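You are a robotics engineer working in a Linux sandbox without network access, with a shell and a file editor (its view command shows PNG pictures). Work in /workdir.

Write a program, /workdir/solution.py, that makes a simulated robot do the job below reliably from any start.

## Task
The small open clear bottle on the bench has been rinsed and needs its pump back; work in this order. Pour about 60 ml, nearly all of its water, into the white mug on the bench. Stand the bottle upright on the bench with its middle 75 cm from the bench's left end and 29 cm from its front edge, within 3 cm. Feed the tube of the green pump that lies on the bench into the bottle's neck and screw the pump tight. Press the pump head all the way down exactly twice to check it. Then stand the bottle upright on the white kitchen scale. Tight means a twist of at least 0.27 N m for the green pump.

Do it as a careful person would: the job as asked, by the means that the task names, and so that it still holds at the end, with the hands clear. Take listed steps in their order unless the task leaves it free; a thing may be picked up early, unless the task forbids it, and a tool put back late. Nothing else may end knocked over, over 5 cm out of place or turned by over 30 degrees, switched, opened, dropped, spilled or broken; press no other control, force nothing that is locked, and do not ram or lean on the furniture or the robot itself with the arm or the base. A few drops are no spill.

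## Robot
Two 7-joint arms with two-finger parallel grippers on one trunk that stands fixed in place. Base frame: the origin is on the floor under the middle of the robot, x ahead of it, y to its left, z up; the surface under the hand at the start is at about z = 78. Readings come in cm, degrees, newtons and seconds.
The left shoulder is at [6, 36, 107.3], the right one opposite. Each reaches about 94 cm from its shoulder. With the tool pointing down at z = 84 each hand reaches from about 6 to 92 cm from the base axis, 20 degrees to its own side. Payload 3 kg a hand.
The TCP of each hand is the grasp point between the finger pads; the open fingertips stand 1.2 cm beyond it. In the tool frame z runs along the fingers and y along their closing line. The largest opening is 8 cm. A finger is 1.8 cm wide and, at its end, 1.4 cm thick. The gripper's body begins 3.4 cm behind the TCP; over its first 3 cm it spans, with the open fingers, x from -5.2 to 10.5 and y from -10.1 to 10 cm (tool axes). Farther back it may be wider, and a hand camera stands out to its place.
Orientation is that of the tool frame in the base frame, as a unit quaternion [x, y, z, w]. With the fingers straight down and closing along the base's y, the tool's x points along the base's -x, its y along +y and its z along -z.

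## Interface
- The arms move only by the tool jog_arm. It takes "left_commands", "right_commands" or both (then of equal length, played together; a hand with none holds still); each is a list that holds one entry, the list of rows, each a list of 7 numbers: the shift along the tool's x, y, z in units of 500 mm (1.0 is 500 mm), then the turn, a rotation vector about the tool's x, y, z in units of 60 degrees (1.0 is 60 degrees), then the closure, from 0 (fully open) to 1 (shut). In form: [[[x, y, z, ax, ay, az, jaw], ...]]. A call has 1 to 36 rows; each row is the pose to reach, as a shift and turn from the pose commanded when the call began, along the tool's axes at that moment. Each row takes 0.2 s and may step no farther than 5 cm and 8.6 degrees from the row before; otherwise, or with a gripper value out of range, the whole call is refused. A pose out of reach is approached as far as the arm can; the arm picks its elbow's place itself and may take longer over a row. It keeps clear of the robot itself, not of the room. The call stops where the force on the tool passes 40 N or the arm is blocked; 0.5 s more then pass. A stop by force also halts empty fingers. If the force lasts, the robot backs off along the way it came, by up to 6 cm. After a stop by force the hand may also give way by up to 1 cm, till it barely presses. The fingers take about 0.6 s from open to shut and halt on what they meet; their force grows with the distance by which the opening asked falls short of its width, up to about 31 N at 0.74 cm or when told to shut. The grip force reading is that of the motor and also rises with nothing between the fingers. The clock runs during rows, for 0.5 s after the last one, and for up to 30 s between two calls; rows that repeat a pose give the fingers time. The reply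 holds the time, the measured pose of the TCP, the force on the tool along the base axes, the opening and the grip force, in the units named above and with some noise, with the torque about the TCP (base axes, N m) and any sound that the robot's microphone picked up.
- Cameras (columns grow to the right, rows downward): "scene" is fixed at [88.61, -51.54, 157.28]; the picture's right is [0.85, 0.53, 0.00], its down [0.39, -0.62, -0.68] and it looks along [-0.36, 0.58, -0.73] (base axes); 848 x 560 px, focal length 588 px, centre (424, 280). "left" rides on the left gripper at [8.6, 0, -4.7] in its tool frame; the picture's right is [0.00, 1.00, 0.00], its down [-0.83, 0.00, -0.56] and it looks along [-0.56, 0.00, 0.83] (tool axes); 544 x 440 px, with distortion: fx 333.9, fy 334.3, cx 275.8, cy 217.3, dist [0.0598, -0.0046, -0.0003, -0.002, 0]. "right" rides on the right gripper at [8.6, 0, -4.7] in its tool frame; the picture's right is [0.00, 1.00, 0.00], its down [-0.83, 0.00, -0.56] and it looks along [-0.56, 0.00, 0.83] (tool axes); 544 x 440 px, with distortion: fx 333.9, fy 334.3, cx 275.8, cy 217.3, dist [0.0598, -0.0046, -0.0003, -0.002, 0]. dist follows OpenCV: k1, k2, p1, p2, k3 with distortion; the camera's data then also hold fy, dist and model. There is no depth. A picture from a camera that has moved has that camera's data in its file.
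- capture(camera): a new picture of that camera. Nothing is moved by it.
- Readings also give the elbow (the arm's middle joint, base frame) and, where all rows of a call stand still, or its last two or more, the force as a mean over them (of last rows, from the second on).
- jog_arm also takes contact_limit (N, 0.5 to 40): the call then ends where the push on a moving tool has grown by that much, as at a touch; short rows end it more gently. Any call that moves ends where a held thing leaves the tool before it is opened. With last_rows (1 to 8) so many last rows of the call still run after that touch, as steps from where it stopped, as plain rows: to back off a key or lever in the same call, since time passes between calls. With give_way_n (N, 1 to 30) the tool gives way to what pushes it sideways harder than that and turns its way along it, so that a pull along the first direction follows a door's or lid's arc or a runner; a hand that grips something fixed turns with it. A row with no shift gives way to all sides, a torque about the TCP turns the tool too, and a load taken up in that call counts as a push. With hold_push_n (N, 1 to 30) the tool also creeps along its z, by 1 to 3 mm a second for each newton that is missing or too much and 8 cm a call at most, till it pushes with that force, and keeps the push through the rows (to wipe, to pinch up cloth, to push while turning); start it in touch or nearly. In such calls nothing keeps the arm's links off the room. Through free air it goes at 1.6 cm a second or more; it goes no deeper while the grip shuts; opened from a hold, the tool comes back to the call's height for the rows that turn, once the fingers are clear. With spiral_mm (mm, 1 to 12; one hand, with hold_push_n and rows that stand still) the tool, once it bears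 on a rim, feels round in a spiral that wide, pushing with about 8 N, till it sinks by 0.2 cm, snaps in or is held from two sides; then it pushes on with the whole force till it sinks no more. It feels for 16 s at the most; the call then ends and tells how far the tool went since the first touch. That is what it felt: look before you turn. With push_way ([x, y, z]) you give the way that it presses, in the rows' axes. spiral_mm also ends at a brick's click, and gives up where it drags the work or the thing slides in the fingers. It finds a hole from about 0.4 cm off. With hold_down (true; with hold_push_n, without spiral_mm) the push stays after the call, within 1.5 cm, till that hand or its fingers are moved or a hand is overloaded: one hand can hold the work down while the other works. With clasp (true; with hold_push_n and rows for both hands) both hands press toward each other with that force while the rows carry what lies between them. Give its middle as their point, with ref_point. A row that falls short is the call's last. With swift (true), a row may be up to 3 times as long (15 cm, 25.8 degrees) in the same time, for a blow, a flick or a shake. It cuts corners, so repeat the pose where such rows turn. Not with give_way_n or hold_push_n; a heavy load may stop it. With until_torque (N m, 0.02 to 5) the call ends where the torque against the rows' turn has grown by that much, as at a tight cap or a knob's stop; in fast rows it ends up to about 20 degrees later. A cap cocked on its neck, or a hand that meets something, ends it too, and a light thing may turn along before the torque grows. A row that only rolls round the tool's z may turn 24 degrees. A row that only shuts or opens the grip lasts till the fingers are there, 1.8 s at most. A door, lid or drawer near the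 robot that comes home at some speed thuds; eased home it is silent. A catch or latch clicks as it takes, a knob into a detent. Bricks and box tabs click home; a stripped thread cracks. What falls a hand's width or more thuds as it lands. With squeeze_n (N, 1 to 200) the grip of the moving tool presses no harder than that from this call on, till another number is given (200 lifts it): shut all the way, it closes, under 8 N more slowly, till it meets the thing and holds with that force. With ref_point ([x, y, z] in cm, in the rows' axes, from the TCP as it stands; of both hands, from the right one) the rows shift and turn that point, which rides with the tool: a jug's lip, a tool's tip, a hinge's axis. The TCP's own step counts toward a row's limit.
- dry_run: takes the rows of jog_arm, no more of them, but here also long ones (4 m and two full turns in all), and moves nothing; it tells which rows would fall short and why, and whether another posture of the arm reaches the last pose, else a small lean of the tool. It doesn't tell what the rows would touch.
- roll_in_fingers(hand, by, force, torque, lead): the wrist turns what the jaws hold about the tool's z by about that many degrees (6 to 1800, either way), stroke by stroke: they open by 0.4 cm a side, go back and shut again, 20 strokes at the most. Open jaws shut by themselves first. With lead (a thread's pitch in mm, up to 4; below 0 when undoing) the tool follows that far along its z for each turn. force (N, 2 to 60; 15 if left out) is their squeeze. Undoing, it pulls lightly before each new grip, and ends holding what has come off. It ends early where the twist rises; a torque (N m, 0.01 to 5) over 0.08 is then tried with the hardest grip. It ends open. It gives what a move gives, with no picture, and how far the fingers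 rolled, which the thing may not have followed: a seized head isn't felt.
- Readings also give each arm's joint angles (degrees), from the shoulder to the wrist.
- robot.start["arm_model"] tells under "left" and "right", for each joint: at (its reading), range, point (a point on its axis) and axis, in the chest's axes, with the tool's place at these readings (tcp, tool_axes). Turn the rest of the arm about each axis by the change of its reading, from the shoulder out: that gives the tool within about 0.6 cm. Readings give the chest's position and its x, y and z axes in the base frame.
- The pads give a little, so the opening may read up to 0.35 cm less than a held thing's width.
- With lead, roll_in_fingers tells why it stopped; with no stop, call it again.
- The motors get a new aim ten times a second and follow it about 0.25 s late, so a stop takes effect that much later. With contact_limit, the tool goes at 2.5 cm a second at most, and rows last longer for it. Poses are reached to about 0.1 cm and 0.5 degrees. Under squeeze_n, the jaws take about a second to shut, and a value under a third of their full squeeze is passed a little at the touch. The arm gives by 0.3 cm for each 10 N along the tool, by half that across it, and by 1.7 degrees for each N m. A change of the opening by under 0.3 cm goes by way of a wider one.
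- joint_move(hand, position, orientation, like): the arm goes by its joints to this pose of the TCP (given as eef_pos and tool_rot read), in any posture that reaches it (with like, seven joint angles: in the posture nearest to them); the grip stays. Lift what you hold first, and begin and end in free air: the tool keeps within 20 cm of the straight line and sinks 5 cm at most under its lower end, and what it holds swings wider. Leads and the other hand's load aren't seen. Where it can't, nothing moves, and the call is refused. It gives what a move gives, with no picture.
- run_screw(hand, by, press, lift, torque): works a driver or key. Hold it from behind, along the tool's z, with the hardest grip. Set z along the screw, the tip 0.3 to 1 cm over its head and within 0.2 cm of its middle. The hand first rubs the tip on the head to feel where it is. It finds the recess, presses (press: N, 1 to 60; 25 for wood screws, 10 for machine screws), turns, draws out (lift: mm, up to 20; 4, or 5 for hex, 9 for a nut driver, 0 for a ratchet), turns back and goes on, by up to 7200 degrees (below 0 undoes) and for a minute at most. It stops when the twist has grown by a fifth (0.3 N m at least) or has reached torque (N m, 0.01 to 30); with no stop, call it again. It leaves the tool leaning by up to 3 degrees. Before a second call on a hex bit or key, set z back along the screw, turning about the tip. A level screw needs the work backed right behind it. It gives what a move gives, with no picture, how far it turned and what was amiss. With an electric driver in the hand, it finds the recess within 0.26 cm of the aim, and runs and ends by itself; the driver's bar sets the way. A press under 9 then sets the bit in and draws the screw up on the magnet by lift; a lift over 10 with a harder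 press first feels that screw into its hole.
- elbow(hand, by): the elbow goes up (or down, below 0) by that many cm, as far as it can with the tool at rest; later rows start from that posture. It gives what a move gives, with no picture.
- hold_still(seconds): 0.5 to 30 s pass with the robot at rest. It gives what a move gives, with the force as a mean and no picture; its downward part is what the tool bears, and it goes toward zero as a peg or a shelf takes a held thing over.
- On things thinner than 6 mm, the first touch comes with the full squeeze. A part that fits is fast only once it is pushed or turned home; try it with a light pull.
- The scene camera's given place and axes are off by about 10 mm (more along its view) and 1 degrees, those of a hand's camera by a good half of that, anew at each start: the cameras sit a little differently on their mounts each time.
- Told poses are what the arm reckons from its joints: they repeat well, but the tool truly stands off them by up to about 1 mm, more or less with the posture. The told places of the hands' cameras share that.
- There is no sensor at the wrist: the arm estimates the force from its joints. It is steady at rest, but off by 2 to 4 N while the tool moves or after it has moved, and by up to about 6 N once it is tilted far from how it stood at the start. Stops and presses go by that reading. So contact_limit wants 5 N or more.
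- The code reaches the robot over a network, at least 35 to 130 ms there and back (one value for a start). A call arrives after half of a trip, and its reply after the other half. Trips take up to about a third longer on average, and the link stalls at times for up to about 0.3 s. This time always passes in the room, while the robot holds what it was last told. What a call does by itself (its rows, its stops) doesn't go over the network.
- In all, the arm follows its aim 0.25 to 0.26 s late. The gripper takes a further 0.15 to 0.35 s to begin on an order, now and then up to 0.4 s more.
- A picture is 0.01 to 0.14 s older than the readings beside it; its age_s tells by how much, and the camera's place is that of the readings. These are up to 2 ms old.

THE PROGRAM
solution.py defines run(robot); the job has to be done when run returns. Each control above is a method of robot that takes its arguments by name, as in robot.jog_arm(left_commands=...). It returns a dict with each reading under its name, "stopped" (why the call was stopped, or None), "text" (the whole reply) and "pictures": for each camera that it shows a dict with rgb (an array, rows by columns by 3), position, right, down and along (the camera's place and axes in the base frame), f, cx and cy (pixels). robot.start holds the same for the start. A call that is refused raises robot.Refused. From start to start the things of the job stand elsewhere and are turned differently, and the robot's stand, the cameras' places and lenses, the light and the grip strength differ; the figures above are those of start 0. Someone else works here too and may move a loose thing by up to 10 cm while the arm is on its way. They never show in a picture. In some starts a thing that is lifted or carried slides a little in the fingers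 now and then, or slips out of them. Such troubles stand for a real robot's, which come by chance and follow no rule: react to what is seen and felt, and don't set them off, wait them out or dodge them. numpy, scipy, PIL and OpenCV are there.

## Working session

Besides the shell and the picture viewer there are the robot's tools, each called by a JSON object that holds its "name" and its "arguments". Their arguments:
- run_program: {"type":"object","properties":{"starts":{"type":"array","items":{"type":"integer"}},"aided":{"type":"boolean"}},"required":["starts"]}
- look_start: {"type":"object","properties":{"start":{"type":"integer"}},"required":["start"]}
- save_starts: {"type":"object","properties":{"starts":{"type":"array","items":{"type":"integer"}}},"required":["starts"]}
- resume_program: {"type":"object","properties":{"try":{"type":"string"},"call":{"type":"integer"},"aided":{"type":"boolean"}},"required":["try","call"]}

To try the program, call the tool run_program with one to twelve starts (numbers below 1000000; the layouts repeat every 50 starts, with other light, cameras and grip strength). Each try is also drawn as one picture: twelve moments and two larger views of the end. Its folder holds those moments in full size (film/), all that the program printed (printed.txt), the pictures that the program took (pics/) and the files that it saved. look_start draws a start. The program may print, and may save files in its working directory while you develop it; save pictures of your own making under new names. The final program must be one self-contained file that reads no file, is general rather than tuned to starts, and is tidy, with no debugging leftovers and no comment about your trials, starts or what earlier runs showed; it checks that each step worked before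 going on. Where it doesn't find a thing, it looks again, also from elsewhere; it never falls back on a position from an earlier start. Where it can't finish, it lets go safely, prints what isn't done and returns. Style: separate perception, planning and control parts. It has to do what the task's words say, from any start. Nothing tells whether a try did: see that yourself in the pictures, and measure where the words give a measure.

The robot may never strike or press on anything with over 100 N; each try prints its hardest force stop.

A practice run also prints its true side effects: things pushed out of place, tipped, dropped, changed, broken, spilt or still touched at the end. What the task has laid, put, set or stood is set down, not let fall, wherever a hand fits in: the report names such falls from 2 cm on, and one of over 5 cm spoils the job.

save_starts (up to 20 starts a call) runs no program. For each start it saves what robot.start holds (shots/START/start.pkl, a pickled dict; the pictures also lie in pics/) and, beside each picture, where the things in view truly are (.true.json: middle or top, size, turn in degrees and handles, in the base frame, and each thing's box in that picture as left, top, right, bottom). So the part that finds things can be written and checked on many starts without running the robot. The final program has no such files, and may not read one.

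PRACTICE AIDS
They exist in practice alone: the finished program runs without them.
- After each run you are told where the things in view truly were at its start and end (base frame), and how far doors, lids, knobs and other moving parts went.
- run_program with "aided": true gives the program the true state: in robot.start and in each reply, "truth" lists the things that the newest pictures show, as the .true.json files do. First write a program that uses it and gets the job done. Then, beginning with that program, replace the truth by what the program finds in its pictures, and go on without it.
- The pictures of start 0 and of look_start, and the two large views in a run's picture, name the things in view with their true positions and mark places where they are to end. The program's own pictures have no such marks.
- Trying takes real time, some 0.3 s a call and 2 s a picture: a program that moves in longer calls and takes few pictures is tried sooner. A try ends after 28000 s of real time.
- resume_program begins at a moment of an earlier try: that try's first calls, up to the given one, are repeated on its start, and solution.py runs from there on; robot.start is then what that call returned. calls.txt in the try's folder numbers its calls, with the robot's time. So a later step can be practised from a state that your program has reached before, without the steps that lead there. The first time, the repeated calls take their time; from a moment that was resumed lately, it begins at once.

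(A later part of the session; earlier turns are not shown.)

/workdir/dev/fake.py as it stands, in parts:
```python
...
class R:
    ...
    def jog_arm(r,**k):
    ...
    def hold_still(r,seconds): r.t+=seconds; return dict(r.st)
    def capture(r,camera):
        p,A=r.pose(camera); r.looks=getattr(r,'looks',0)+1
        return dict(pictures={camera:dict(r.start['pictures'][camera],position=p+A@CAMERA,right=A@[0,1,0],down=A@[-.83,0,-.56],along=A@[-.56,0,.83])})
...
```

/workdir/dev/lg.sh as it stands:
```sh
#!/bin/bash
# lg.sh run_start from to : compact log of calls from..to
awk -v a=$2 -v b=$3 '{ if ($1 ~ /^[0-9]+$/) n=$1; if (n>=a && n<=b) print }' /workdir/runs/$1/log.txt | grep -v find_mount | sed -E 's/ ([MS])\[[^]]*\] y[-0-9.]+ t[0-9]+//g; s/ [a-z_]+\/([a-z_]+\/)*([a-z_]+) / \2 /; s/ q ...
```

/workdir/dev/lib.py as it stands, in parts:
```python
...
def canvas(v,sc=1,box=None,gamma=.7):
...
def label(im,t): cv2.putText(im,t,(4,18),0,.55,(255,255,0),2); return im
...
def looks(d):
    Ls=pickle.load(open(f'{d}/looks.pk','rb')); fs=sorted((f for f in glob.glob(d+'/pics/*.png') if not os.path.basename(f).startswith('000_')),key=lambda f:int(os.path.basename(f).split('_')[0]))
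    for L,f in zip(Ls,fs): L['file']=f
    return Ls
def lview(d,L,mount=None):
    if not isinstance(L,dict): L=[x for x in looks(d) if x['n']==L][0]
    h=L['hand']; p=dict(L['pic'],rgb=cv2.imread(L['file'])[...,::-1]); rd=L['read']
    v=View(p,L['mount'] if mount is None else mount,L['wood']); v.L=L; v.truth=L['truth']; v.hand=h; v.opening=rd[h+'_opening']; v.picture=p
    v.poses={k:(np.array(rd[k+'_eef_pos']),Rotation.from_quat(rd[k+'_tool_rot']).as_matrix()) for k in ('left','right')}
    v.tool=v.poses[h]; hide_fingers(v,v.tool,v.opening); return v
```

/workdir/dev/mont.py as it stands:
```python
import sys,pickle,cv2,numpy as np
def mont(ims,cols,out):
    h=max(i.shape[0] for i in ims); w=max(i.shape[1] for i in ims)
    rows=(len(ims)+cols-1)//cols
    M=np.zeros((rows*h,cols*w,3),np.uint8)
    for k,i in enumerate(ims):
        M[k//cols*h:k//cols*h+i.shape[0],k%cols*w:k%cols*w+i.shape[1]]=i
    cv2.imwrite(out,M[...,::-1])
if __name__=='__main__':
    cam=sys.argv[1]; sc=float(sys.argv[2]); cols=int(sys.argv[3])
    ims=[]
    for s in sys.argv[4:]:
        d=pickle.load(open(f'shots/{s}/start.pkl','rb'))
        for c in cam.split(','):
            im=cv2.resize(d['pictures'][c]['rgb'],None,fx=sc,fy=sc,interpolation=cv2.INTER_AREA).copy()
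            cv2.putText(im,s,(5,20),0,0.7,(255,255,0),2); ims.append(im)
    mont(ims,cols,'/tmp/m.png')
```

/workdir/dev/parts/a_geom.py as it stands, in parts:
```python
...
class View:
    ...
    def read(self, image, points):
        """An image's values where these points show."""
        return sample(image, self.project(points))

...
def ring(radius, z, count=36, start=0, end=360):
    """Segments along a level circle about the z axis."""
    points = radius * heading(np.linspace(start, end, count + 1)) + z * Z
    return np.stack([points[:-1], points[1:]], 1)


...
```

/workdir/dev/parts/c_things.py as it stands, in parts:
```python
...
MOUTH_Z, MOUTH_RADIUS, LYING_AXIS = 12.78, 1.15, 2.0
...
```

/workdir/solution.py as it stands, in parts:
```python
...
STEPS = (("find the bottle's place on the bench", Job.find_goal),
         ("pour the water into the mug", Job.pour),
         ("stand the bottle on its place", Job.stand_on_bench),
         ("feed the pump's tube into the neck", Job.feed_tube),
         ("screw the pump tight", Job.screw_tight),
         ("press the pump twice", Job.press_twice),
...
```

{"name": "run_program", "arguments": {"starts": [312,313,314,315,316,317,318,319,320,321,322,323]}}

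```text
start 312: the program ran to its end; ended at 398 s after 277 calls; force stops 0; side effects: none; picture: runs/031_start312/film.png
truly, at the start (base frame, cm): clear bottle middle [58.2, 16.2, 84.4], turned 136.0 degrees; mug middle [76.7, -20.7, 82.7], turned -114.0 degrees; bench top [88.0, 0.0, 78.0], turned -90.0 degrees; green pump head middle [56.0, -9.5, 79.2], slid to -0.0 (shut 0.0, open 1.1); kitchen scale pan top [79.8, 28.0, 79.8], turned -90.0 degrees; green pump middle [64.5, -10.0, 79.4], turned -90.0 degrees; kitchen scale tare button middle [69.4, 22.5, 79.9], slid to -0.0 (shut 0.0, open 0.2); kitchen scale middle [78.0, 28.0, 78.9], turned -90.0 degrees
truly, at the end (base frame, cm): clear bottle middle [79.9, 28.0, 86.2], turned 122.0 degrees; mug middle [76.7, -20.7, 82.7], turned -114.0 degrees; bench top [88.0, 0.0, 78.0], turned -90.0 degrees; green pump head middle [79.6, 27.6, 95.4], slid to -0.0 (shut 0.0, open 1.1); kitchen scale pan top [79.8, 28.0, 79.8], turned -90.0 degrees
truly, parts that move: green pump head slides from 0 (shut) to 11 (open) mm: -0 at the start, -0 to 11 on the way, -0 at the end; kitchen scale tare button slides from 0 (shut) to 2 (open) mm: -0 at the start, -0 to -0 on the way, -0 at the end; kettle lid turns from 0 (shut) to 82 (open) degrees: -0 at the start, -0 to -0 on the way, -0 at the end; kettle switch turns from 0 (shut) to 14 (open) degrees: 0 at the start, 0 to 0 on the way, 0 at the end
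Done.
t 398.2 calls 277 looks 54

start 313: the program ran to its end; ended at 362 s after 254 calls; force stops 0; side effects: none; picture: runs/031_start313/film.png
truly, at the start (base frame, cm): clear bottle middle [61.8, 17.3, 84.4], turned 14.0 degrees; mug middle [85.0, -7.1, 82.7], turned -39.0 degrees; bench top [88.0, 0.0, 78.0], turned -90.0 degrees; green pump head middle [56.0, -9.5, 79.2], slid to -0.0 (shut 0.0, open 1.1); kitchen scale pan top [79.8, 28.0, 79.8], turned -90.0 degrees; green pump middle [64.5, -10.0, 79.4], turned -90.0 degrees; kitchen scale tare button middle [69.4, 22.5, 79.9], slid to -0.0 (shut 0.0, open 0.2); small funnel middle [88.0, -19.0, 81.6], turned -90.0 degrees; kitchen scale middle [78.0, 28.0, 78.9], turned -90.0 degrees
truly, at the end (base frame, cm): clear bottle middle [80.1, 27.8, 86.2], turned -17.0 degrees; mug middle [85.0, -7.1, 82.7], turned -39.0 degrees; bench top [88.0, 0.0, 78.0], turned -90.0 degrees; green pump head middle [79.7, 27.5, 95.4], slid to -0.0 (shut 0.0, open 1.1); kitchen scale pan top [79.8, 28.0, 79.8], turned -90.0 degrees
truly, parts that move: green pump head slides from 0 (shut) to 11 (open) mm: -0 at the start, -0 to 11 on the way, -0 at the end; kitchen scale tare button slides from 0 (shut) to 2 (open) mm: -0 at the start, -0 to -0 on the way, -0 at the end
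Done.
t 362.1 calls 254 looks 51

start 314: the program ran to its end; ended at 365 s after 239 calls; force stops 0; side effects: none; picture: runs/031_start314/film.png
truly, at the start (base frame, cm): clear bottle middle [59.0, 9.5, 84.4], turned -6.0 degrees; mug middle [89.8, -1.1, 82.7], turned -155.0 degrees; bench top [83.0, -5.0, 78.0], turned -90.0 degrees; green pump head middle [51.0, -14.5, 79.2], slid to -0.0 (shut 0.0, open 1.1); kitchen scale pan top [74.8, 23.0, 79.8], turned -90.0 degrees; green pump middle [59.5, -15.0, 79.4], turned -90.0 degrees; kitchen scale tare button middle [64.4, 17.5, 79.9], slid to -0.0 (shut 0.0, open 0.2); kitchen scale middle [73.0, 23.0, 78.9], turned -90.0 degrees
truly, at the end (base frame, cm): clear bottle middle [73.9, 22.0, 86.2], turned -17.0 degrees; mug middle [89.8, -1.1, 82.7], turned -155.0 degrees; bench top [83.0, -5.0, 78.0], turned -90.0 degrees; green pump head middle [73.6, 21.6, 95.4], slid to -0.0 (shut 0.0, open 1.1); kitchen scale pan top [74.8, 23.0, 79.8], turned -90.0 degrees
truly, parts that move: green pump head slides from 0 (shut) to 11 (open) mm: -0 at the start, -0 to 11 on the way, -0 at the end; kitchen scale tare button slides from 0 (shut) to 2 (open) mm: -0 at the start, -0 to -0 on the way, -0 at the end
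Done.
t 364.9 calls 239 looks 49

start 315: the program ran to its end; ended at 376 s after 273 calls; force stops 0; side effects: none; picture: runs/031_start315/film.png
truly, at the start (base frame, cm): clear bottle middle [61.3, 8.2, 84.4], turned 134.0 degrees; mug middle [78.0, 6.3, 82.7], turned 69.0 degrees; bench top [88.0, -5.0, 78.0], turned -90.0 degrees; green pump head middle [56.0, -14.5, 79.2], slid to -0.0 (shut 0.0, open 1.1); kitchen scale pan top [79.8, 23.0, 79.8], turned -90.0 degrees; green pump middle [64.5, -15.0, 79.4], turned -90.0 degrees; kitchen scale tare button middle [69.4, 17.5, 79.9], slid to -0.0 (shut 0.0, open 0.2)
truly, at the end (base frame, cm): clear bottle middle [79.8, 22.5, 86.2], turned 120.0 degrees; mug middle [78.0, 6.3, 82.7], turned 69.0 degrees; bench top [88.0, -5.0, 78.0], turned -90.0 degrees; green pump head middle [79.5, 22.1, 95.4], slid to -0.0 (shut 0.0, open 1.1); kitchen scale pan top [79.8, 23.0, 79.8], turned -90.0 degrees
truly, parts that move: green pump head slides from 0 (shut) to 11 (open) mm: -0 at the start, -0 to 11 on the way, -0 at the end; kitchen scale tare button slides from 0 (shut) to 2 (open) mm: -0 at the start, -0 to -0 on the way, -0 at the end
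Done.
t 376.4 calls 273 looks 53

start 316: the program ran to its end; ended at 358 s after 238 calls; force stops 0; side effects: none; picture: runs/031_start316/film.png
truly, at the start (base frame, cm): clear bottle middle [58.8, 9.4, 84.4], turned 130.0 degrees; mug middle [74.6, -11.8, 82.7], turned -9.0 degrees; bench top [83.0, -5.0, 78.0], turned -90.0 degrees; green pump head middle [51.0, -14.5, 79.2], slid to -0.0 (shut 0.0, open 1.1); kitchen scale pan top [74.8, 23.0, 79.8], turned -90.0 degrees; kitchen scale tare button middle [64.4, 17.5, 79.9], slid to -0.0 (shut 0.0, open 0.2); green pump middle [59.5, -15.0, 79.4], turned -90.0 degrees; kitchen scale middle [73.0, 23.0, 78.9], turned -90.0 degrees
truly, at the end (base frame, cm): clear bottle middle [75.2, 22.5, 86.2], turned 120.0 degrees; mug middle [74.6, -11.8, 82.7], turned -9.0 degrees; bench top [83.0, -5.0, 78.0], turned -90.0 degrees; green pump head middle [74.9, 22.1, 95.4], slid to -0.0 (shut 0.0, open 1.1); kitchen scale pan top [74.8, 23.0, 79.8], turned -90.0 degrees
truly, parts that move: green pump head slides from 0 (shut) to 11 (open) mm: -0 at the start, -0 to 11 on the way, -0 at the end; kitchen scale tare button slides from 0 (shut) to 2 (open) mm: -0 at the start, -0 to -0 on the way, -0 at the end
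Done.
t 357.8 calls 238 looks 49

start 317: the program ran to its end; ended at 348 s after 242 calls; force stops 0; side effects: none; picture: runs/031_start317/film.png
truly, at the start (base frame, cm): clear bottle middle [55.0, 9.1, 84.4], turned 74.0 degrees; mug middle [90.4, -3.8, 82.7], turned 116.0 degrees; bench top [88.0, -5.0, 78.0], turned -90.0 degrees; green pump head middle [56.0, -14.5, 79.2], slid to -0.0 (shut 0.0, open 1.1); kitchen scale pan top [79.8, 23.0, 79.8], turned -90.0 degrees; kitchen scale tare button middle [69.4, 17.5, 79.9], slid to -0.0 (shut 0.0, open 0.2); kitchen scale middle [78.0, 23.0, 78.9], turned -90.0 degrees; green pump middle [64.5, -15.0, 79.4], turned -90.0 degrees
truly, at the end (base frame, cm): clear bottle middle [79.8, 23.6, 86.2], turned 64.0 degrees; mug middle [90.4, -3.8, 82.7], turned 116.0 degrees; bench top [88.0, -5.0, 78.0], turned -90.0 degrees; green pump head middle [79.6, 23.2, 95.4], slid to -0.0 (shut 0.0, open 1.1); kitchen scale pan top [79.8, 23.0, 79.8], turned -90.0 degrees
truly, parts that move: green pump head slides from 0 (shut) to 11 (open) mm: -0 at the start, -0 to 11 on the way, -0 at the end; kitchen scale tare button slides from 0 (shut) to 2 (open) mm: -0 at the start, -0 to -0 on the way, -0 at the end
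Done.
t 347.5 calls 242 looks 49

start 318: the program ran to its end; ended at 353 s after 245 calls; force stops 0; side effects: none; picture: runs/031_start318/film.png
truly, at the start (base frame, cm): clear bottle middle [54.3, 9.6, 84.4], turned -85.0 degrees; mug middle [89.4, -4.0, 82.7], turned -85.0 degrees; bench top [83.0, -5.0, 78.0], turned -90.0 degrees; green pump head middle [51.0, -14.5, 79.2], slid to -0.0 (shut 0.0, open 1.1); kitchen scale pan top [74.8, 23.0, 79.8], turned -90.0 degrees; green pump middle [59.5, -15.0, 79.4], turned -90.0 degrees; kitchen scale tare button middle [64.4, 17.5, 79.9], slid to -0.0 (shut 0.0, open 0.2); kitchen scale middle [73.0, 23.0, 78.9], turned -90.0 degrees
truly, at the end (base frame, cm): clear bottle middle [74.7, 22.8, 86.2], turned -92.0 degrees; mug middle [89.4, -4.0, 82.7], turned -85.0 degrees; bench top [83.0, -5.0, 78.0], turned -90.0 degrees; green pump head middle [74.5, 22.3, 95.4], slid to -0.0 (shut 0.0, open 1.1); kitchen scale pan top [74.8, 23.0, 79.8], turned -90.0 degrees
truly, parts that move: green pump head slides from 0 (shut) to 11 (open) mm: -0 at the start, -0 to 11 on the way, -0 at the end; kitchen scale tare button slides from 0 (shut) to 2 (open) mm: -0 at the start, -0 to -0 on the way, -0 at the end
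Done.
t 352.9 calls 245 looks 50

start 319: the program ran to its end; ended at 371 s after 247 calls; force stops 0; side effects: none; picture: runs/031_start319/film.png
truly, at the start (base frame, cm): clear bottle middle [57.7, 7.3, 84.4], turned -12.0 degrees; mug middle [89.7, -6.2, 82.7], turned 30.0 degrees; bench top [88.0, -10.0, 78.0], turned -90.0 degrees; green pump head middle [56.0, -19.5, 79.2], slid to -0.0 (shut 0.0, open 1.1); kitchen scale pan top [79.8, 18.0, 79.8], turned -90.0 degrees; green pump middle [64.5, -20.0, 79.4], turned -90.0 degrees; kitchen scale tare button middle [69.4, 12.5, 79.9], slid to -0.0 (shut 0.0, open 0.2); kitchen scale middle [78.0, 18.0, 78.9], turned -90.0 degrees
truly, at the end (base frame, cm): clear bottle middle [79.6, 18.0, 86.2], turned -49.0 degrees; mug middle [89.7, -6.2, 82.7], turned 30.0 degrees; bench top [88.0, -10.0, 78.0], turned -90.0 degrees; green pump head middle [79.1, 17.7, 95.4], slid to -0.0 (shut 0.0, open 1.1); kitchen scale pan top [79.8, 18.0, 79.8], turned -90.0 degrees
truly, parts that move: green pump head slides from 0 (shut) to 11 (open) mm: -0 at the start, -0 to 11 on the way, -0 at the end; kitchen scale tare button slides from 0 (shut) to 2 (open) mm: -0 at the start, -0 to -0 on the way, -0 at the end
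Done.
t 370.6 calls 247 looks 50

start 320: the program ran to its end; ended at 395 s after 278 calls; force stops 0; side effects: none; picture: runs/031_start320/film.png
truly, at the start (base frame, cm): clear bottle middle [56.9, 13.2, 84.4], turned -57.0 degrees; mug middle [74.3, -24.0, 82.7], turned -68.0 degrees; bench top [88.0, 0.0, 78.0], turned -90.0 degrees; green pump head middle [56.0, -9.5, 79.2], slid to -0.0 (shut 0.0, open 1.1); kitchen scale pan top [79.8, 28.0, 79.8], turned -90.0 degrees; kitchen scale tare button middle [69.4, 22.5, 79.9], slid to -0.0 (shut 0.0, open 0.2); green pump middle [64.5, -10.0, 79.4], turned -90.0 degrees; small funnel middle [88.0, -19.0, 81.6], turned -90.0 degrees; kettle lid middle [95.0, -53.6, 99.5], turned to -0.0 degrees (shut 0.0, open 82.0); kitchen scale middle [78.0, 28.0, 78.9], turned -90.0 degrees
truly, at the end (base frame, cm): clear bottle middle [79.9, 28.8, 86.2], turned -63.0 degrees; mug middle [74.3, -24.0, 82.7], turned -68.0 degrees; bench top [88.0, 0.0, 78.0], turned -90.0 degrees; green pump head middle [79.6, 28.3, 95.4], slid to -0.0 (shut 0.0, open 1.1); kitchen scale pan top [79.8, 28.0, 79.8], turned -90.0 degrees
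truly, parts that move: green pump head slides from 0 (shut) to 11 (open) mm: -0 at the start, -0 to 11 on the way, -0 at the end; kitchen scale tare button slides from 0 (shut) to 2 (open) mm: -0 at the start, -0 to -0 on the way, -0 at the end; kettle lid turns from 0 (shut) to 82 (open) degrees: -0 at the start, -0 to -0 on the way, -0 at the end; kettle switch turns from 0 (shut) to 14 (open) degrees: 0 at the start, 0 to 0 on the way, 0 at the end
Done.
t 394.6 calls 278 looks 54

start 321: the program ran to its end; ended at 183 s after 105 calls; force stops 0; side effects: bottle was dropped, not set down; clear bottle was let fall 7 cm into its place; picture: runs/031_start321/film.png
truly, at the start (base frame, cm): clear bottle middle [62.5, 11.5, 84.4], turned 6.0 degrees; mug middle [71.1, -26.4, 82.7], turned -103.0 degrees; bench top [88.0, -5.0, 78.0], turned -90.0 degrees; green pump head middle [56.0, -14.5, 79.2], slid to -0.0 (shut 0.0, open 1.1); kitchen scale pan top [79.8, 23.0, 79.8], turned -90.0 degrees; kitchen scale tare button middle [69.4, 17.5, 79.9], slid to -0.0 (shut 0.0, open 0.2); green pump middle [64.5, -15.0, 79.4], turned -90.0 degrees; kitchen scale middle [78.0, 23.0, 78.9], turned -90.0 degrees
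truly, at the end (base frame, cm): clear bottle middle [61.8, 11.2, 84.4], turned 10.0 degrees; mug middle [71.1, -26.4, 82.7], turned -103.0 degrees; bench top [88.0, -5.0, 78.0], turned -90.0 degrees; green pump head middle [56.0, -14.5, 79.2], slid to -0.0 (shut 0.0, open 1.1); kitchen scale pan top [79.8, 23.0, 79.8], turned -90.0 degrees
truly, parts that move: green pump head slides from 0 (shut) to 11 (open) mm: -0 at the start, -0 to -0 on the way, -0 at the end; kitchen scale tare button slides from 0 (shut) to 2 (open) mm: -0 at the start, -0 to -0 on the way, -0 at the end
Could not pour the water into the mug: the bottle's neck is not to be seen in the fingers
Could not pour the water into the mug: the bottle's neck is not to be seen in the fingers
Could not pour the water into the mug: what the right hand held has slipped
Not done: pour the water into the mug; stand the bottle on its place; feed the pump's tube into the neck; screw the pump tight; press the pump twice; stand the bottle on the scale
t 182.9 calls 105 looks 23

start 322: the program ran to its end; ended at 387 s after 274 calls; force stops 0; side effects: none; picture: runs/031_start322/film.png
truly, at the start (base frame, cm): clear bottle middle [60.1, 9.5, 84.4], turned -23.0 degrees; mug middle [89.6, -6.2, 82.7], turned 78.0 degrees; bench top [93.0, -5.0, 78.0], turned -90.0 degrees; green pump head middle [61.0, -14.5, 79.2], slid to -0.0 (shut 0.0, open 1.1); kitchen scale pan top [84.8, 23.0, 79.8], turned -90.0 degrees; green pump middle [69.5, -15.0, 79.4], turned -90.0 degrees; kitchen scale tare button middle [74.4, 17.5, 79.9], slid to -0.0 (shut 0.0, open 0.2)
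truly, at the end (base frame, cm): clear bottle middle [84.4, 22.1, 86.2], turned -61.0 degrees; mug middle [89.6, -6.2, 82.7], turned 78.0 degrees; bench top [93.0, -5.0, 78.0], turned -90.0 degrees; green pump head middle [83.9, 21.9, 95.4], slid to -0.0 (shut 0.0, open 1.1); kitchen scale pan top [84.8, 23.0, 79.8], turned -90.0 degrees
truly, parts that move: green pump head slides from 0 (shut) to 11 (open) mm: -0 at the start, -0 to 11 on the way, -0 at the end; kitchen scale tare button slides from 0 (shut) to 2 (open) mm: -0 at the start, -0 to -0 on the way, -0 at the end
Done.
t 387.4 calls 274 looks 53

start 323: the program ran to its end; ended at 377 s after 271 calls; force stops 0; side effects: none; picture: runs/031_start323/film.png
truly, at the start (base frame, cm): clear bottle middle [63.4, 16.9, 84.4], turned -157.0 degrees; mug middle [92.9, 11.6, 82.7], turned 162.0 degrees; bench top [93.0, 0.0, 78.0], turned -90.0 degrees; green pump head middle [61.0, -9.5, 79.2], slid to -0.0 (shut 0.0, open 1.1); kitchen scale pan top [84.8, 28.0, 79.8], turned -90.0 degrees; kitchen scale tare button middle [74.4, 22.5, 79.9], slid to -0.0 (shut 0.0, open 0.2); green pump middle [69.5, -10.0, 79.4], turned -90.0 degrees; kitchen scale middle [83.0, 28.0, 78.9], turned -90.0 degrees
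truly, at the end (base frame, cm): clear bottle middle [84.1, 27.5, 86.2], turned -166.0 degrees; mug middle [92.9, 11.6, 82.7], turned 162.0 degrees; bench top [93.0, 0.0, 78.0], turned -90.0 degrees; green pump head middle [83.8, 27.1, 95.4], slid to -0.0 (shut 0.0, open 1.1); kitchen scale pan top [84.8, 28.0, 79.8], turned -90.0 degrees
truly, parts that move: green pump head slides from 0 (shut) to 11 (open) mm: -0 at the start, -0 to 11 on the way, -0 at the end; kitchen scale tare button slides from 0 (shut) to 2 (open) mm: -0 at the start, -0 to -0 on the way, -0 at the end
Done.
t 377.1 calls 271 looks 53
```

```bash
cd /workdir; python dev/rep.py 031 | cut -c1-150; W=170 dev/lg.sh 031_start321 12 105 | grep -v -E "dry |survey|find_(scale|mug|pump|fallen)|make_room|clear_right"
```

```text
031_start312 lower1 spiral1 seg26 twist 0.11 -0.01 0.07 -0.08 0.13 0.36 0.41 z 90.89>90.42 press .*....*... maxF22
031_start313 lower1 spiral0 seg26 twist 0.07 0.35 0.22 0.52 z 90.87>90.39 press .*....*... maxF20
031_start314 lower1 spiral1 seg24 twist 0.01 0.45 0.39 z 90.90>90.42 press .*....*... maxF23
031_start315 lower1 spiral1 seg33 twist -0.01 0.17 0.42 0.38 z 90.81>90.30 press .*....*... maxF24
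031_start316 lower1 spiral1 seg24 twist 0.45 0.47 z 90.85>90.38 press .*....*... maxF22
031_start317 lower1 spiral1 seg24 twist 0.14 -0.01 0.24 0.53 z 90.82>90.42 press .*....*... maxF22
031_start318 lower1 spiral1 seg24 twist 0.17 0.33 0.51 z 90.77>90.31 press .*....*... maxF24
031_start319 lower1 spiral1 seg26 twist 0.12 0.51 0.37 z 90.85>90.37 press .*....*... maxF23
031_start320 lower1 spiral1 seg32 twist 0.02 0.43 0.22 0.30 0.54 z 90.90>90.52 press .*.....*... maxF23
031_start321 lower0 spiral0 seg0 twist  press 
     !!!!! TROUBLE Missed("the bottle's neck is not to be seen in the fingers") 
     !!!!! TROUBLE Missed("the bottle's neck is not to be seen in the fingers") 
     !!!!! TROUBLE Missed('what the right hand held has slipped') 
031_start322 lower1 spiral0 seg33 twist 0.07 0.32 0.27 0.36 0.88 z 90.83>90.36 press .*....*... maxF22
031_start323 lower1 spiral1 seg30 twist 0.02 0.18 0.12 0.27 0.54 z 90.84>90.42 press .*....*... maxF21
12 t23.3 look_down_on R 14 [ 60.27 5.94 105.25] y-86 p61 F [1.4, 0.6, 1.4] op 7.99 0.0 
13 t25.1 look_down_on R 5 [59.19 14.97 99.33] y-53 p56 F [0.8, -0.2, 0.8] op 7.99 0.1 
15 LOOK look_down_on right 
 find_bottle [62.47 11.52 12. ] 0.81
17 t29.8 take_bottle R 9 [53.55 14.42 85.97] y-18 p8 F [2.1, -2.6, 2.8] op 7.99 0.1 
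19 LOOK line_up right 
 find_bottle [62.62 11.45 6. ] 0.66
20 t33.3 take_bottle R 6 [62.23 11.58 84.56] y-18 p8 F [0.7, -0.8, 2.1] op 7.99 0.0 
22 LOOK take_bottle right 
 find_mouth [62.61 11.46 90.72] 0.44
23 t37.1 take_bottle R 1 {'sq': 200} [62.21 11.58 84.57] y-18 p8 F [1.2, -1.4, 2.7] op 3.94 32.5 
25 LOOK follow_mouth right 
 find_mouth [62.57 11.45 90.77] 0.44
26 t40.6 lift_bottle R 8 [62.2 11.58 95.9 ] y-18 p8 F [1.8, -3.1, 1.2] op 3.86 32.1 
28 LOOK follow_mouth right 
 find_mouth [ 61.83 11.97 101.76] 0.25
30 t45.7 bring_to_mug R 14 [ 60.71 -28.32 99.76] y-20 p27 F [2.3, -0.9, -0.9] op 3.86 31.6 
32 LOOK bring_to_mug right 
 find_mouth [ 61.82 -26.63 104.05] 0.21
!!!!! TROUBLE Missed("the bottle's neck is not to be seen in the fingers") 
33 t50.9 _let_go2/let_go/put_bottle_back R 16 [ 62.48 11.25 103.99] y-18 p12 F [1.4, -2.5, 1.6] op 3.86 31.5 
34 t59.0 _let_go2/let_go/put_bottle_back R 36 {'cl': 6} [62.59 11.26 88.2 ] y-18 p13 F [3.6, -1.3, 2.9] op 3.86 31.5 STOP row 36 (right hand): the force on the tool chang
35 t60.1 _let_go2/let_go/put_bottle_back R 11 {'cl': 6} [62.48 11.29 88.17] y-18 p12 F [3.1, -1.0, 1.8] op 3.86 31.5 STOP row 3 (right hand): the force on the tool change
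36 t61.4 _let_go2/let_go/put_bottle_back R 1 {'sq': 3} [62.49 11.29 88.17] y-18 p12 F [3.2, -0.8, 1.6] op 3.89 3.5 
37 t62.5 _let_go2/let_go/put_bottle_back R 1 {'sq': 3} [62.49 11.28 88.17] y-18 p12 F [3.1, -0.7, 1.5] op 4.49 0.1 
38 t63.9 _let_go2/let_go/put_bottle_back R 1 {'sq': 200} [62.49 11.28 88.17] y-18 p12 F [3.0, -0.8, 1.5] op 7.99 0.0 
39 t68.9 _let_go2/let_go R 22 [ 50.33 -13.89 110.81] y-106 p70 F [0.5, 0.7, 0.0] op 7.99 0.1 
40 t72.4 _let_go2/let_go R 11 [ 44.17 -51.85 120.27] y-180 p90 F [1.9, -0.1, 1.4] op 7.99 0.0 
48 t89.3 look_down_on R 14 [ 60.62 5.62 105.15] y-86 p61 F [0.1, 0.8, 1.5] op 7.99 0.1 
49 t91.6 look_down_on R 5 [59.6 14.51 99.36] y-53 p56 F [1.3, -0.6, 1.9] op 7.99 0.1 
51 LOOK look_down_on right 
 find_bottle [62.48 11.51 0. ] 0.74
53 t95.7 take_bottle R 9 [53.54 14.42 86.03] y-18 p8 F [1.4, -2.0, 2.5] op 7.99 0.1 
55 LOOK line_up right 
 find_bottle [62.75 11.39 9. ] 0.61
56 t98.8 take_bottle R 6 [62.23 11.58 84.44] y-18 p8 F [1.9, -3.0, 1.6] op 7.99 0.1 
58 LOOK take_bottle right 
 find_mouth [62.71 11.4 90.76] 0.44
59 t101.2 take_bottle R 1 [62.4 11.5 84.47] y-18 p8 F [1.0, -1.3, 1.2] op 7.99 0.1 
60 t102.8 take_bottle R 1 {'sq': 200} [62.4 11.49 84.48] y-18 p8 F [0.9, -1.5, 1.5] op 3.86 32.2 
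62 LOOK follow_mouth right 
 find_mouth [62.68 11.38 90.73] 0.44
63 t106.3 lift_bottle R 8 [62.42 11.42 96.08] y-18 p8 F [2.3, -2.4, -1.5] op 3.86 32.2 
65 LOOK follow_mouth right 
 find_mouth [ 61.98 11.88 102. ] 0.25
67 t111.9 bring_to_mug R 14 [ 61.07 -28.33 99.83] y-20 p28 F [1.3, -1.0, 0.4] op 3.86 32.5 
69 LOOK bring_to_mug right 
 find_mouth [ 62.44 -26.76 104.2 ] 0.15
!!!!! TROUBLE Missed("the bottle's neck is not to be seen in the fingers") 
70 t117.8 _let_go2/let_go/put_bottle_back R 16 [ 62.57 11.08 104.11] y-18 p14 F [1.7, -2.4, 1.0] op 3.86 31.9 
71 t125.5 _let_go2/let_go/put_bottle_back R 36 {'cl': 6} [62.69 11.07 88.19] y-18 p13 F [2.1, -2.2, 2.0] op 3.86 32.1 
72 t126.6 _let_go2/let_go/put_bottle_back R 11 {'cl': 6} [62.6 11.13 87.97] y-18 p14 F [3.1, -2.6, 1.6] op 3.86 32.1 STOP row 3 (right hand): the force on the tool change
73 t127.7 _let_go2/let_go/put_bottle_back R 11 {'cl': 6} [62.59 11.14 87.96] y-18 p14 F [1.8, -2.6, 2.5] op 3.86 31.9 STOP row 2 (right hand): the force on the tool chang
74 t128.9 _let_go2/let_go/put_bottle_back R 1 {'sq': 3} [62.58 11.14 87.96] y-18 p13 F [2.1, -2.6, 2.5] op 3.89 4.0 
75 t130.3 _let_go2/let_go/put_bottle_back R 1 {'sq': 3} [62.59 11.14 87.96] y-18 p13 F [2.2, -2.8, 2.4] op 4.49 0.1 
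76 t131.7 _let_go2/let_go/put_bottle_back R 1 {'sq': 200} [62.59 11.14 87.96] y-18 p13 F [2.1, -2.7, 2.5] op 7.99 0.0 
77 t136.6 _let_go2/let_go R 22 [ 50.34 -14. 110.67] y-107 p70 F [1.6, 2.2, 0.8] op 7.99 0.0 
78 t139.4 _let_go2/let_go R 11 [ 44.11 -51.98 120.38] y-180 p90 F [1.3, 1.4, 1.3] op 7.99 0.1 
86 t155.1 look_down_on R 14 [ 60.54 5.54 105.33] y-86 p61 F [0.0, -0.6, -0.1] op 7.99 0.3 
87 t156.7 look_down_on R 5 [59.8 14.59 99.25] y-53 p56 F [0.7, -0.5, 2.3] op 7.99 0.0 
89 LOOK look_down_on right 
 find_bottle [61.96 11.34 6. ] 0.83
91 t161.1 take_bottle R 10 [53.01 14.17 86.04] y-18 p8 F [3.0, -1.8, 2.2] op 7.99 0.0 
93 LOOK line_up right 
 find_bottle [62.24 11.21 6. ] 0.63
94 t164.3 take_bottle R 6 [61.75 11.41 84.52] y-18 p8 F [2.4, -2.4, 1.7] op 7.99 0.0 
96 LOOK take_bottle right 
 find_mouth [62.27 11.21 90.66] 0.44
97 t166.7 take_bottle R 1 [61.94 11.3 84.49] y-18 p8 F [2.4, -1.3, 1.7] op 7.99 0.0 
98 t168.2 take_bottle R 1 {'sq': 200} [61.95 11.29 84.48] y-18 p8 F [2.2, -1.0, 1.7] op 3.86 31.9 
100 LOOK follow_mouth right 
 find_mouth [62.16 11.15 90.63] 0.40
101 t171.7 lift_bottle R 8 [61.96 11.3 95.99] y-18 p8 F [1.8, -2.8, 1.5] op 0.0 22.9 
102 rest lift_bottle TL [-0.04, 0.04, 0.09] TR [0.24, 0.32, 0.4] FL [-0.1, 1.0, 0.9] FR [2.0, -2.8, 1.8]
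!!!!! TROUBLE Missed('what the right hand held has slipped') 
```

```bash
cd /workdir && python - <<'E'
exec(open('dev/lib.py').read())
d='runs/031_start321'; ims=[]
for L in looks(d):
    if any(f[0]=='find_mouth' for f in L.get('found',[])):
        v=lview(d,L); im,dr=canvas(v,0.6); f=[f for f in L['found'] if f[0]=='find_mouth'][0]
        dr(f[2][0]+ring(MOUTH_RADIUS,0,16)[:,0]); ims.append(label(im,f"{L['n']} {f[2][1]:.2f} op{v.opening}"))
mont(ims,4,'/tmp/a.png')
E
```

```text
(no output)
```

View /tmp/a.png

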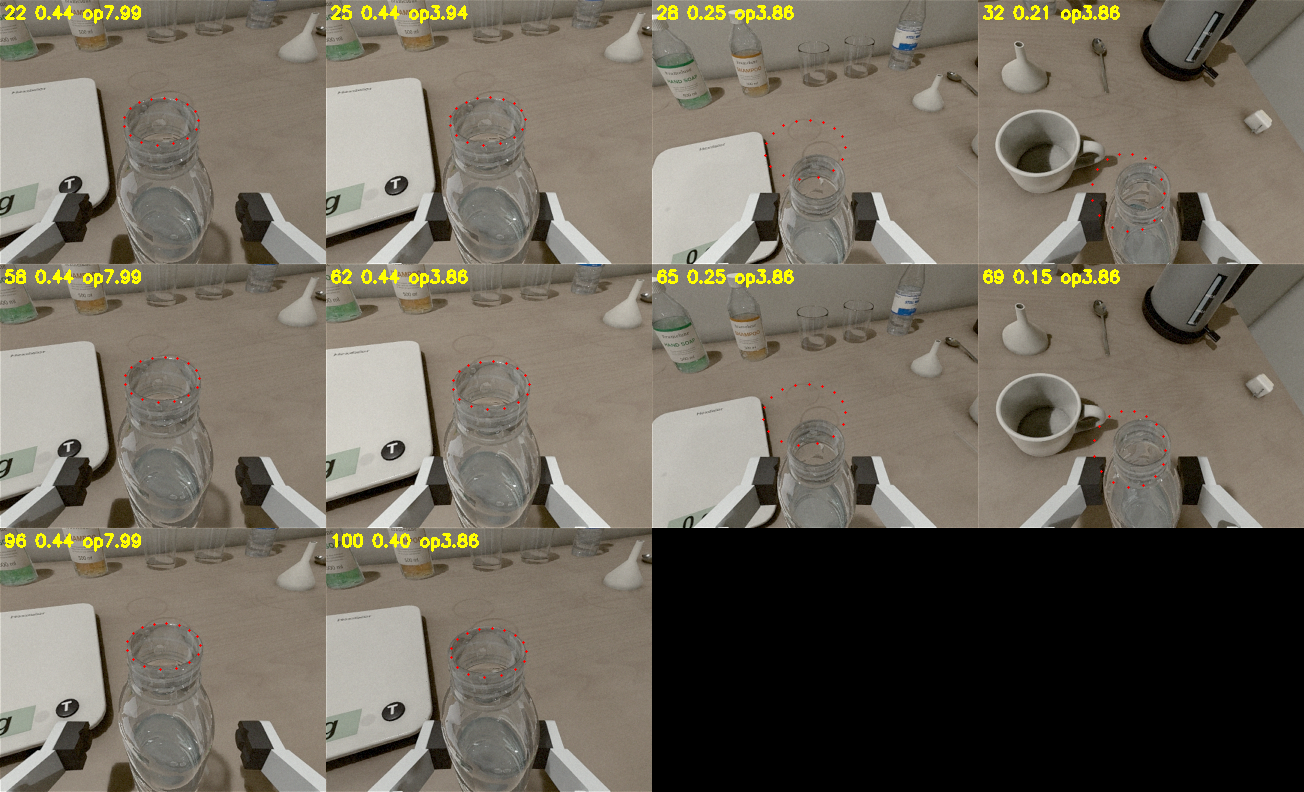

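```bash
cd /workdir && cat > /tmp/lift.py <<'E'
import numpy as np
from scipy.spatial.transform import Rotation
def tr(robot):
    r = robot.capture(camera="right")
    t = r.get("truth")
    t = t.get("things", []) if isinstance(t, dict) else t
    return [(x["centre"], x.get("yaw"), x.get("tilt")) for x in t or [] if x["name"] in ("clear bottle",)]
def run(robot):
    R = Rotation.from_quat(robot.start["right_tool_rot"]).as_matrix() if "right_tool_rot" in robot.start else None
    if R is None: R = Rotation.from_quat(robot.hold_still(seconds=0.5)["right_tool_rot"]).as_matrix()
    for dz, n in STEPS:
        r = robot.jog_arm(right_commands=[[[*(R.T @ [0, 0, dz * (i + 1) / n] / 50), 0, 0, 0, 1] for i in range(n)]])
        print(r["t"], r["right_eef_pos"][2], r["right_opening"], r["right_finger_force"], r["right_contact_force"][2], r["stopped"], tr(robot))
E
(echo "STEPS=[(1.43,1)]*8+[(0,5)]"; cat /tmp/lift.py) > solution.py; grep -l "slipped\|neck is not" runs/0*/printed.txt | tr '\n' ' '
```

```text
runs/012_start60/printed.txt runs/012_start73/printed.txt runs/014_start62/printed.txt runs/015_start107/printed.txt runs/016_start106/printed.txt runs/016_start108/printed.txt runs/016_start109/printed.txt runs/016_start110/printed.txt runs/016_start111/printed.txt runs/016_start112/printed.txt runs/016_start113/printed.txt runs/016_start118/printed.txt runs/017_start126/printed.txt runs/017_start129/printed.txt runs/017_start170/printed.txt runs/018_start156/printed.txt runs/018_start159/printed.txt runs/018_start160/printed.txt runs/018_start166/printed.txt runs/021_start206/printed.txt runs/021_start209/printed.txt runs/021_start210/printed.txt runs/021_start211/printed.txt runs/021_start213/printed.txt runs/021_start216/printed.txt runs/021_start219/printed.txt runs/021_start222/printed.txt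 runs/027_start303/printed.txt runs/031_start321/printed.txt 
```

{"name": "resume_program", "arguments": {"try": "031_start321", "call": 25, "aided": true}}

```text
start 321: the program ran to its end; ended at 47 s after 18 calls; force stops 0; side effects: bottle is still touched; picture: runs/032_start321/film.png
truly, at the start (base frame, cm): clear bottle middle [62.5, 11.5, 84.4], turned 6.0 degrees; mug middle [71.1, -26.4, 82.7], turned -103.0 degrees; bench top [88.0, -5.0, 78.0], turned -90.0 degrees; green pump head middle [56.0, -14.5, 79.2], slid to -0.0 (shut 0.0, open 1.1); kitchen scale pan top [79.8, 23.0, 79.8], turned -90.0 degrees; kitchen scale tare button middle [69.4, 17.5, 79.9], slid to -0.0 (shut 0.0, open 0.2); green pump middle [64.5, -15.0, 79.4], turned -90.0 degrees; kitchen scale middle [78.0, 23.0, 78.9], turned -90.0 degrees
truly, at the end (base frame, cm): clear bottle middle [62.5, 11.5, 94.4], turned 1.0 degrees; mug middle [71.1, -26.4, 82.7], turned -103.0 degrees; bench top [88.0, -5.0, 78.0], turned -90.0 degrees; kitchen scale pan top [79.8, 23.0, 79.8], turned -90.0 degrees; kitchen scale tare button middle [69.4, 17.5, 79.9], slid to -0.0 (shut 0.0, open 0.2); kitchen scale middle [78.0, 23.0, 78.9], turned -90.0 degrees; green pump middle [64.5, -15.0, 79.4], turned -90.0 degrees; refill bottle cap middle [107.0, 14.0, 95.0], turned -100.0 degrees
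truly, parts that move: green pump head slides from 0 (shut) to 11 (open) mm: -0 at the start, -0 to -0 on the way, -0 at the end; kitchen scale tare button slides from 0 (shut) to 2 (open) mm: -0 at the start, -0 to -0 on the way, -0 at the end
39.0 86.01 3.98 0.1 1.7 None [([62.5, 11.5, 84.4], 1.0, 0)]
40.3 87.38 3.84 31.6 0.4 None [([62.5, 11.5, 85.8], 1.0, 0)]
41.1 88.91 3.84 31.4 -0.6 None [([62.6, 11.5, 87.3], 1.0, 0)]
41.9 90.18 3.84 32.2 -0.8 None [([62.5, 11.5, 88.6], 1.0, 0)]
42.8 91.71 3.84 31.8 -0.6 None [([62.5, 11.5, 90.1], 1.0, 0)]
43.6 93.09 3.84 31.7 -0.4 None [([62.5, 11.5, 91.5], 1.0, 0)]
44.5 94.54 3.84 31.4 0.0 None [([62.5, 11.5, 93.0], 1.0, 0)]
45.5 95.95 3.84 31.8 -0.6 None [([62.5, 11.5, 94.4], 1.0, 0)]
47.1 95.95 3.84 31.9 -0.9 None [([62.5, 11.5, 94.4], 1.0, 0)]
```

```bash
cd /workdir && (echo "STEPS=[(0,1),(0,1),(0,8)]"; cat /tmp/lift.py) > solution.py; for r in 012_start60 014_start62 015_start107 016_start109 017_start126 017_start129 017_start170; do echo $r; grep -E "lift_bottle [LR] |TROUBLE|heard: thud|LOOK.*lift_bottle" runs/$r/log.txt | grep -v stand_on_scale | sed -E 's/ q \[[^]]*\]//; s/ P\[.*//; s/ [a-z_]+\/([a-z_]+\/)*([a-z_]+) / \2 /' | cut -c1-150 | head -7; done
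```

```text
012_start60
26 t37.2 lift_bottle R 8  [66.66 16.87 95.98] y-17 p8 F [2.2, -0.2, 0.1] op 4.3 32.6   
28 LOOK follow_mouth right B[66.9 16.8 95.8] y-63.0 t0
41 LOOK follow_mouth right B[ 72.  -23.5  98.7] y-67.0 t25
43 t72.0 hover R 14  [70.72  4.86 90.58] y-26 p8 F [0.3, -0.4, 0.0] op 0.0 25.6  ['heard: thud'] STOP stopped in row 14 (right hand): the held thing l
!!!!! TROUBLE Missed('what the right hand held slipped out of it') 
!!!!! TROUBLE Missed('the bottle is not to be seen') 
!!!!! TROUBLE Missed('the bottle is not to be seen') 
014_start62
27 t38.6 lift_bottle R 8  [57.95 16.23 95.92] y-13 p8 F [-3.9, 0.4, -3.2] op 2.21 31.7   
29 LOOK follow_mouth right B[58.3 16.1 89.4] y149.0 t0
!!!!! TROUBLE Missed("the bottle's neck is not to be seen in the fingers") 
49 t71.6 lift_bottle R 8  [57.63 16.14 95.92] y-13 p8 F [-2.7, 1.9, -3.0] op 3.87 31.7   
51 LOOK follow_mouth right B[57.9 16.1 95.8] y147.0 t0
64 LOOK follow_mouth right B[ 65.9 -23.6  97.9] y139.0 t25
015_start107
27 t37.8 lift_bottle R 8  [63.97  8.57 95.99] y-21 p8 F [-2.2, 4.3, -0.4] op 4.37 27.0   
29 LOOK follow_mouth right B[64.3  8.4 93. ] y-68.0 t0
!!!!! TROUBLE Missed("the bottle's neck is not to be seen in the fingers") 
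49 t74.2 lift_bottle R 8  [64.02  8.71 95.96] y-21 p8 F [0.0, 2.1, 0.5] op 4.29 26.6   
51 LOOK follow_mouth right B[64.3  8.6 96. ] y-67.0 t0
64 LOOK follow_mouth right B[ 83.1 -12.2  99.9] y-56.0 t30
!!!!! TROUBLE Missed('the left arm fell short') 
016_start109
27 t41.7 lift_bottle R 8  [67.39 13.77 94.64] y-19 p8 F [-1.6, -0.5, 0.5] op 0.0 30.8   STOP stopped in row 8 (right hand): the held thing left the to
!!!!! TROUBLE Missed('what the right hand held has slipped') 
50 t82.3 lift_bottle R 8  [66.76 12.64 95.88] y-20 p8 F [-1.6, -0.4, -1.9] op 4.2 41.0   
52 LOOK follow_mouth right B[67.2 12.5 95.8] y-59.0 t0
65 LOOK follow_mouth right B[ 78.7 -10.   98.7] y-53.0 t26
!!!!! TROUBLE Missed('what the right hand held has slipped') 
!!!!! TROUBLE Missed('there is no room for the hand beside the bottle') 
017_start126
24 t37.1 lift_bottle R 8  [59.49  4.45 96.01] y-21 p8 F [-1.4, -1.3, 1.2] op 0.0 13.8   STOP stopped in row 8 (right hand): the held thing left the to
!!!!! TROUBLE Missed('what the right hand held has slipped') 
48 t75.5 lift_bottle R 8  [60.64  3.67 95.98] y-21 p8 F [-1.7, -0.9, 0.6] op 3.74 22.2   
50 LOOK follow_mouth right B[60.   4.  95.9] y159.0 t0
63 LOOK follow_mouth right B[ 66.9 -10.   99.7] y168.0 t27
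017_start129
22 t31.1 lift_bottle L 8  [61.15 13.22 95.9 ] y36 p8 F [3.5, -1.7, 2.5] op 3.75 42.8   
24 LOOK follow_mouth left B[61.3 13.4 93. ] y-145.0 t1
!!!!! TROUBLE Missed("the bottle's neck is not to be seen in the fingers") 
45 t68.3 lift_bottle L 8  [61.01 13.29 95.94] y36 p8 F [4.5, -2.3, 2.4] op 3.73 43.6   
47 LOOK follow_mouth left B[61.1 13.3 95.8] y-145.0 t0
60 LOOK follow_mouth left B[78.3 14.7 98.9] y-161.0 t26
017_start170
27 t39.0 lift_bottle R 8  [56.7  13.18 95.98] y-14 p8 F [-0.2, 1.2, -6.3] op 4.25 28.2   
29 LOOK follow_mouth right B[56.8 13.3 92.7] y-55.0 t3
!!!!! TROUBLE Missed("the bottle's neck is not to be seen in the fingers") 
49 t77.9 lift_bottle R 8  [56.61 13.37 94.36] y-14 p8 F [-0.2, 0.7, -4.8] op 0.0 20.2   STOP stopped in row 8 (right hand): the held thing left the to
!!!!! TROUBLE Missed('what the right hand held has slipped') 
73 t117.3 lift_bottle R 8  [56.62 15.11 95.97] y-13 p8 F [1.4, 1.7, -5.4] op 4.1 28.4   
75 LOOK follow_mouth right B[56.6 15.1 95.8] y-44.0 t0
```

{"name": "resume_program", "arguments": {"try": "031_start321", "call": 25, "aided": true}}

```text
start 321: the program ran to its end; ended at 42 s after 6 calls; force stops 0; side effects: bottle is still touched; picture: runs/033_start321/film.png
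truly, at the start (base frame, cm): clear bottle middle [62.5, 11.5, 84.4], turned 6.0 degrees; mug middle [71.1, -26.4, 82.7], turned -103.0 degrees; bench top [88.0, -5.0, 78.0], turned -90.0 degrees; green pump head middle [56.0, -14.5, 79.2], slid to -0.0 (shut 0.0, open 1.1); kitchen scale pan top [79.8, 23.0, 79.8], turned -90.0 degrees; kitchen scale tare button middle [69.4, 17.5, 79.9], slid to -0.0 (shut 0.0, open 0.2); green pump middle [64.5, -15.0, 79.4], turned -90.0 degrees; kitchen scale middle [78.0, 23.0, 78.9], turned -90.0 degrees
truly, at the end (base frame, cm): clear bottle middle [62.5, 11.5, 84.4], turned 6.0 degrees; bench top [88.0, -5.0, 78.0], turned -90.0 degrees; kitchen scale pan top [79.8, 23.0, 79.8], turned -90.0 degrees; kitchen scale tare button middle [69.4, 17.5, 79.9], slid to -0.0 (shut 0.0, open 0.2); kitchen scale middle [78.0, 23.0, 78.9], turned -90.0 degrees; small funnel middle [88.0, -24.0, 81.6], turned -90.0 degrees; shampoo refill bottle middle [107.0, 14.0, 86.8], turned -100.0 degrees
truly, parts that move: green pump head slides from 0 (shut) to 11 (open) mm: -0 at the start, -0 to -0 on the way, -0 at the end; kitchen scale tare button slides from 0 (shut) to 2 (open) mm: -0 at the start, -0 to -0 on the way, -0 at the end
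39.0 84.56 3.94 31.7 2.6 None [([62.5, 11.5, 84.4], 6.0, 0)]
39.8 84.56 3.94 32.2 2.8 None [([62.5, 11.5, 84.4], 6.0, 0)]
42.0 84.56 3.94 31.3 2.7 None [([62.5, 11.5, 84.4], 6.0, 0)]
```

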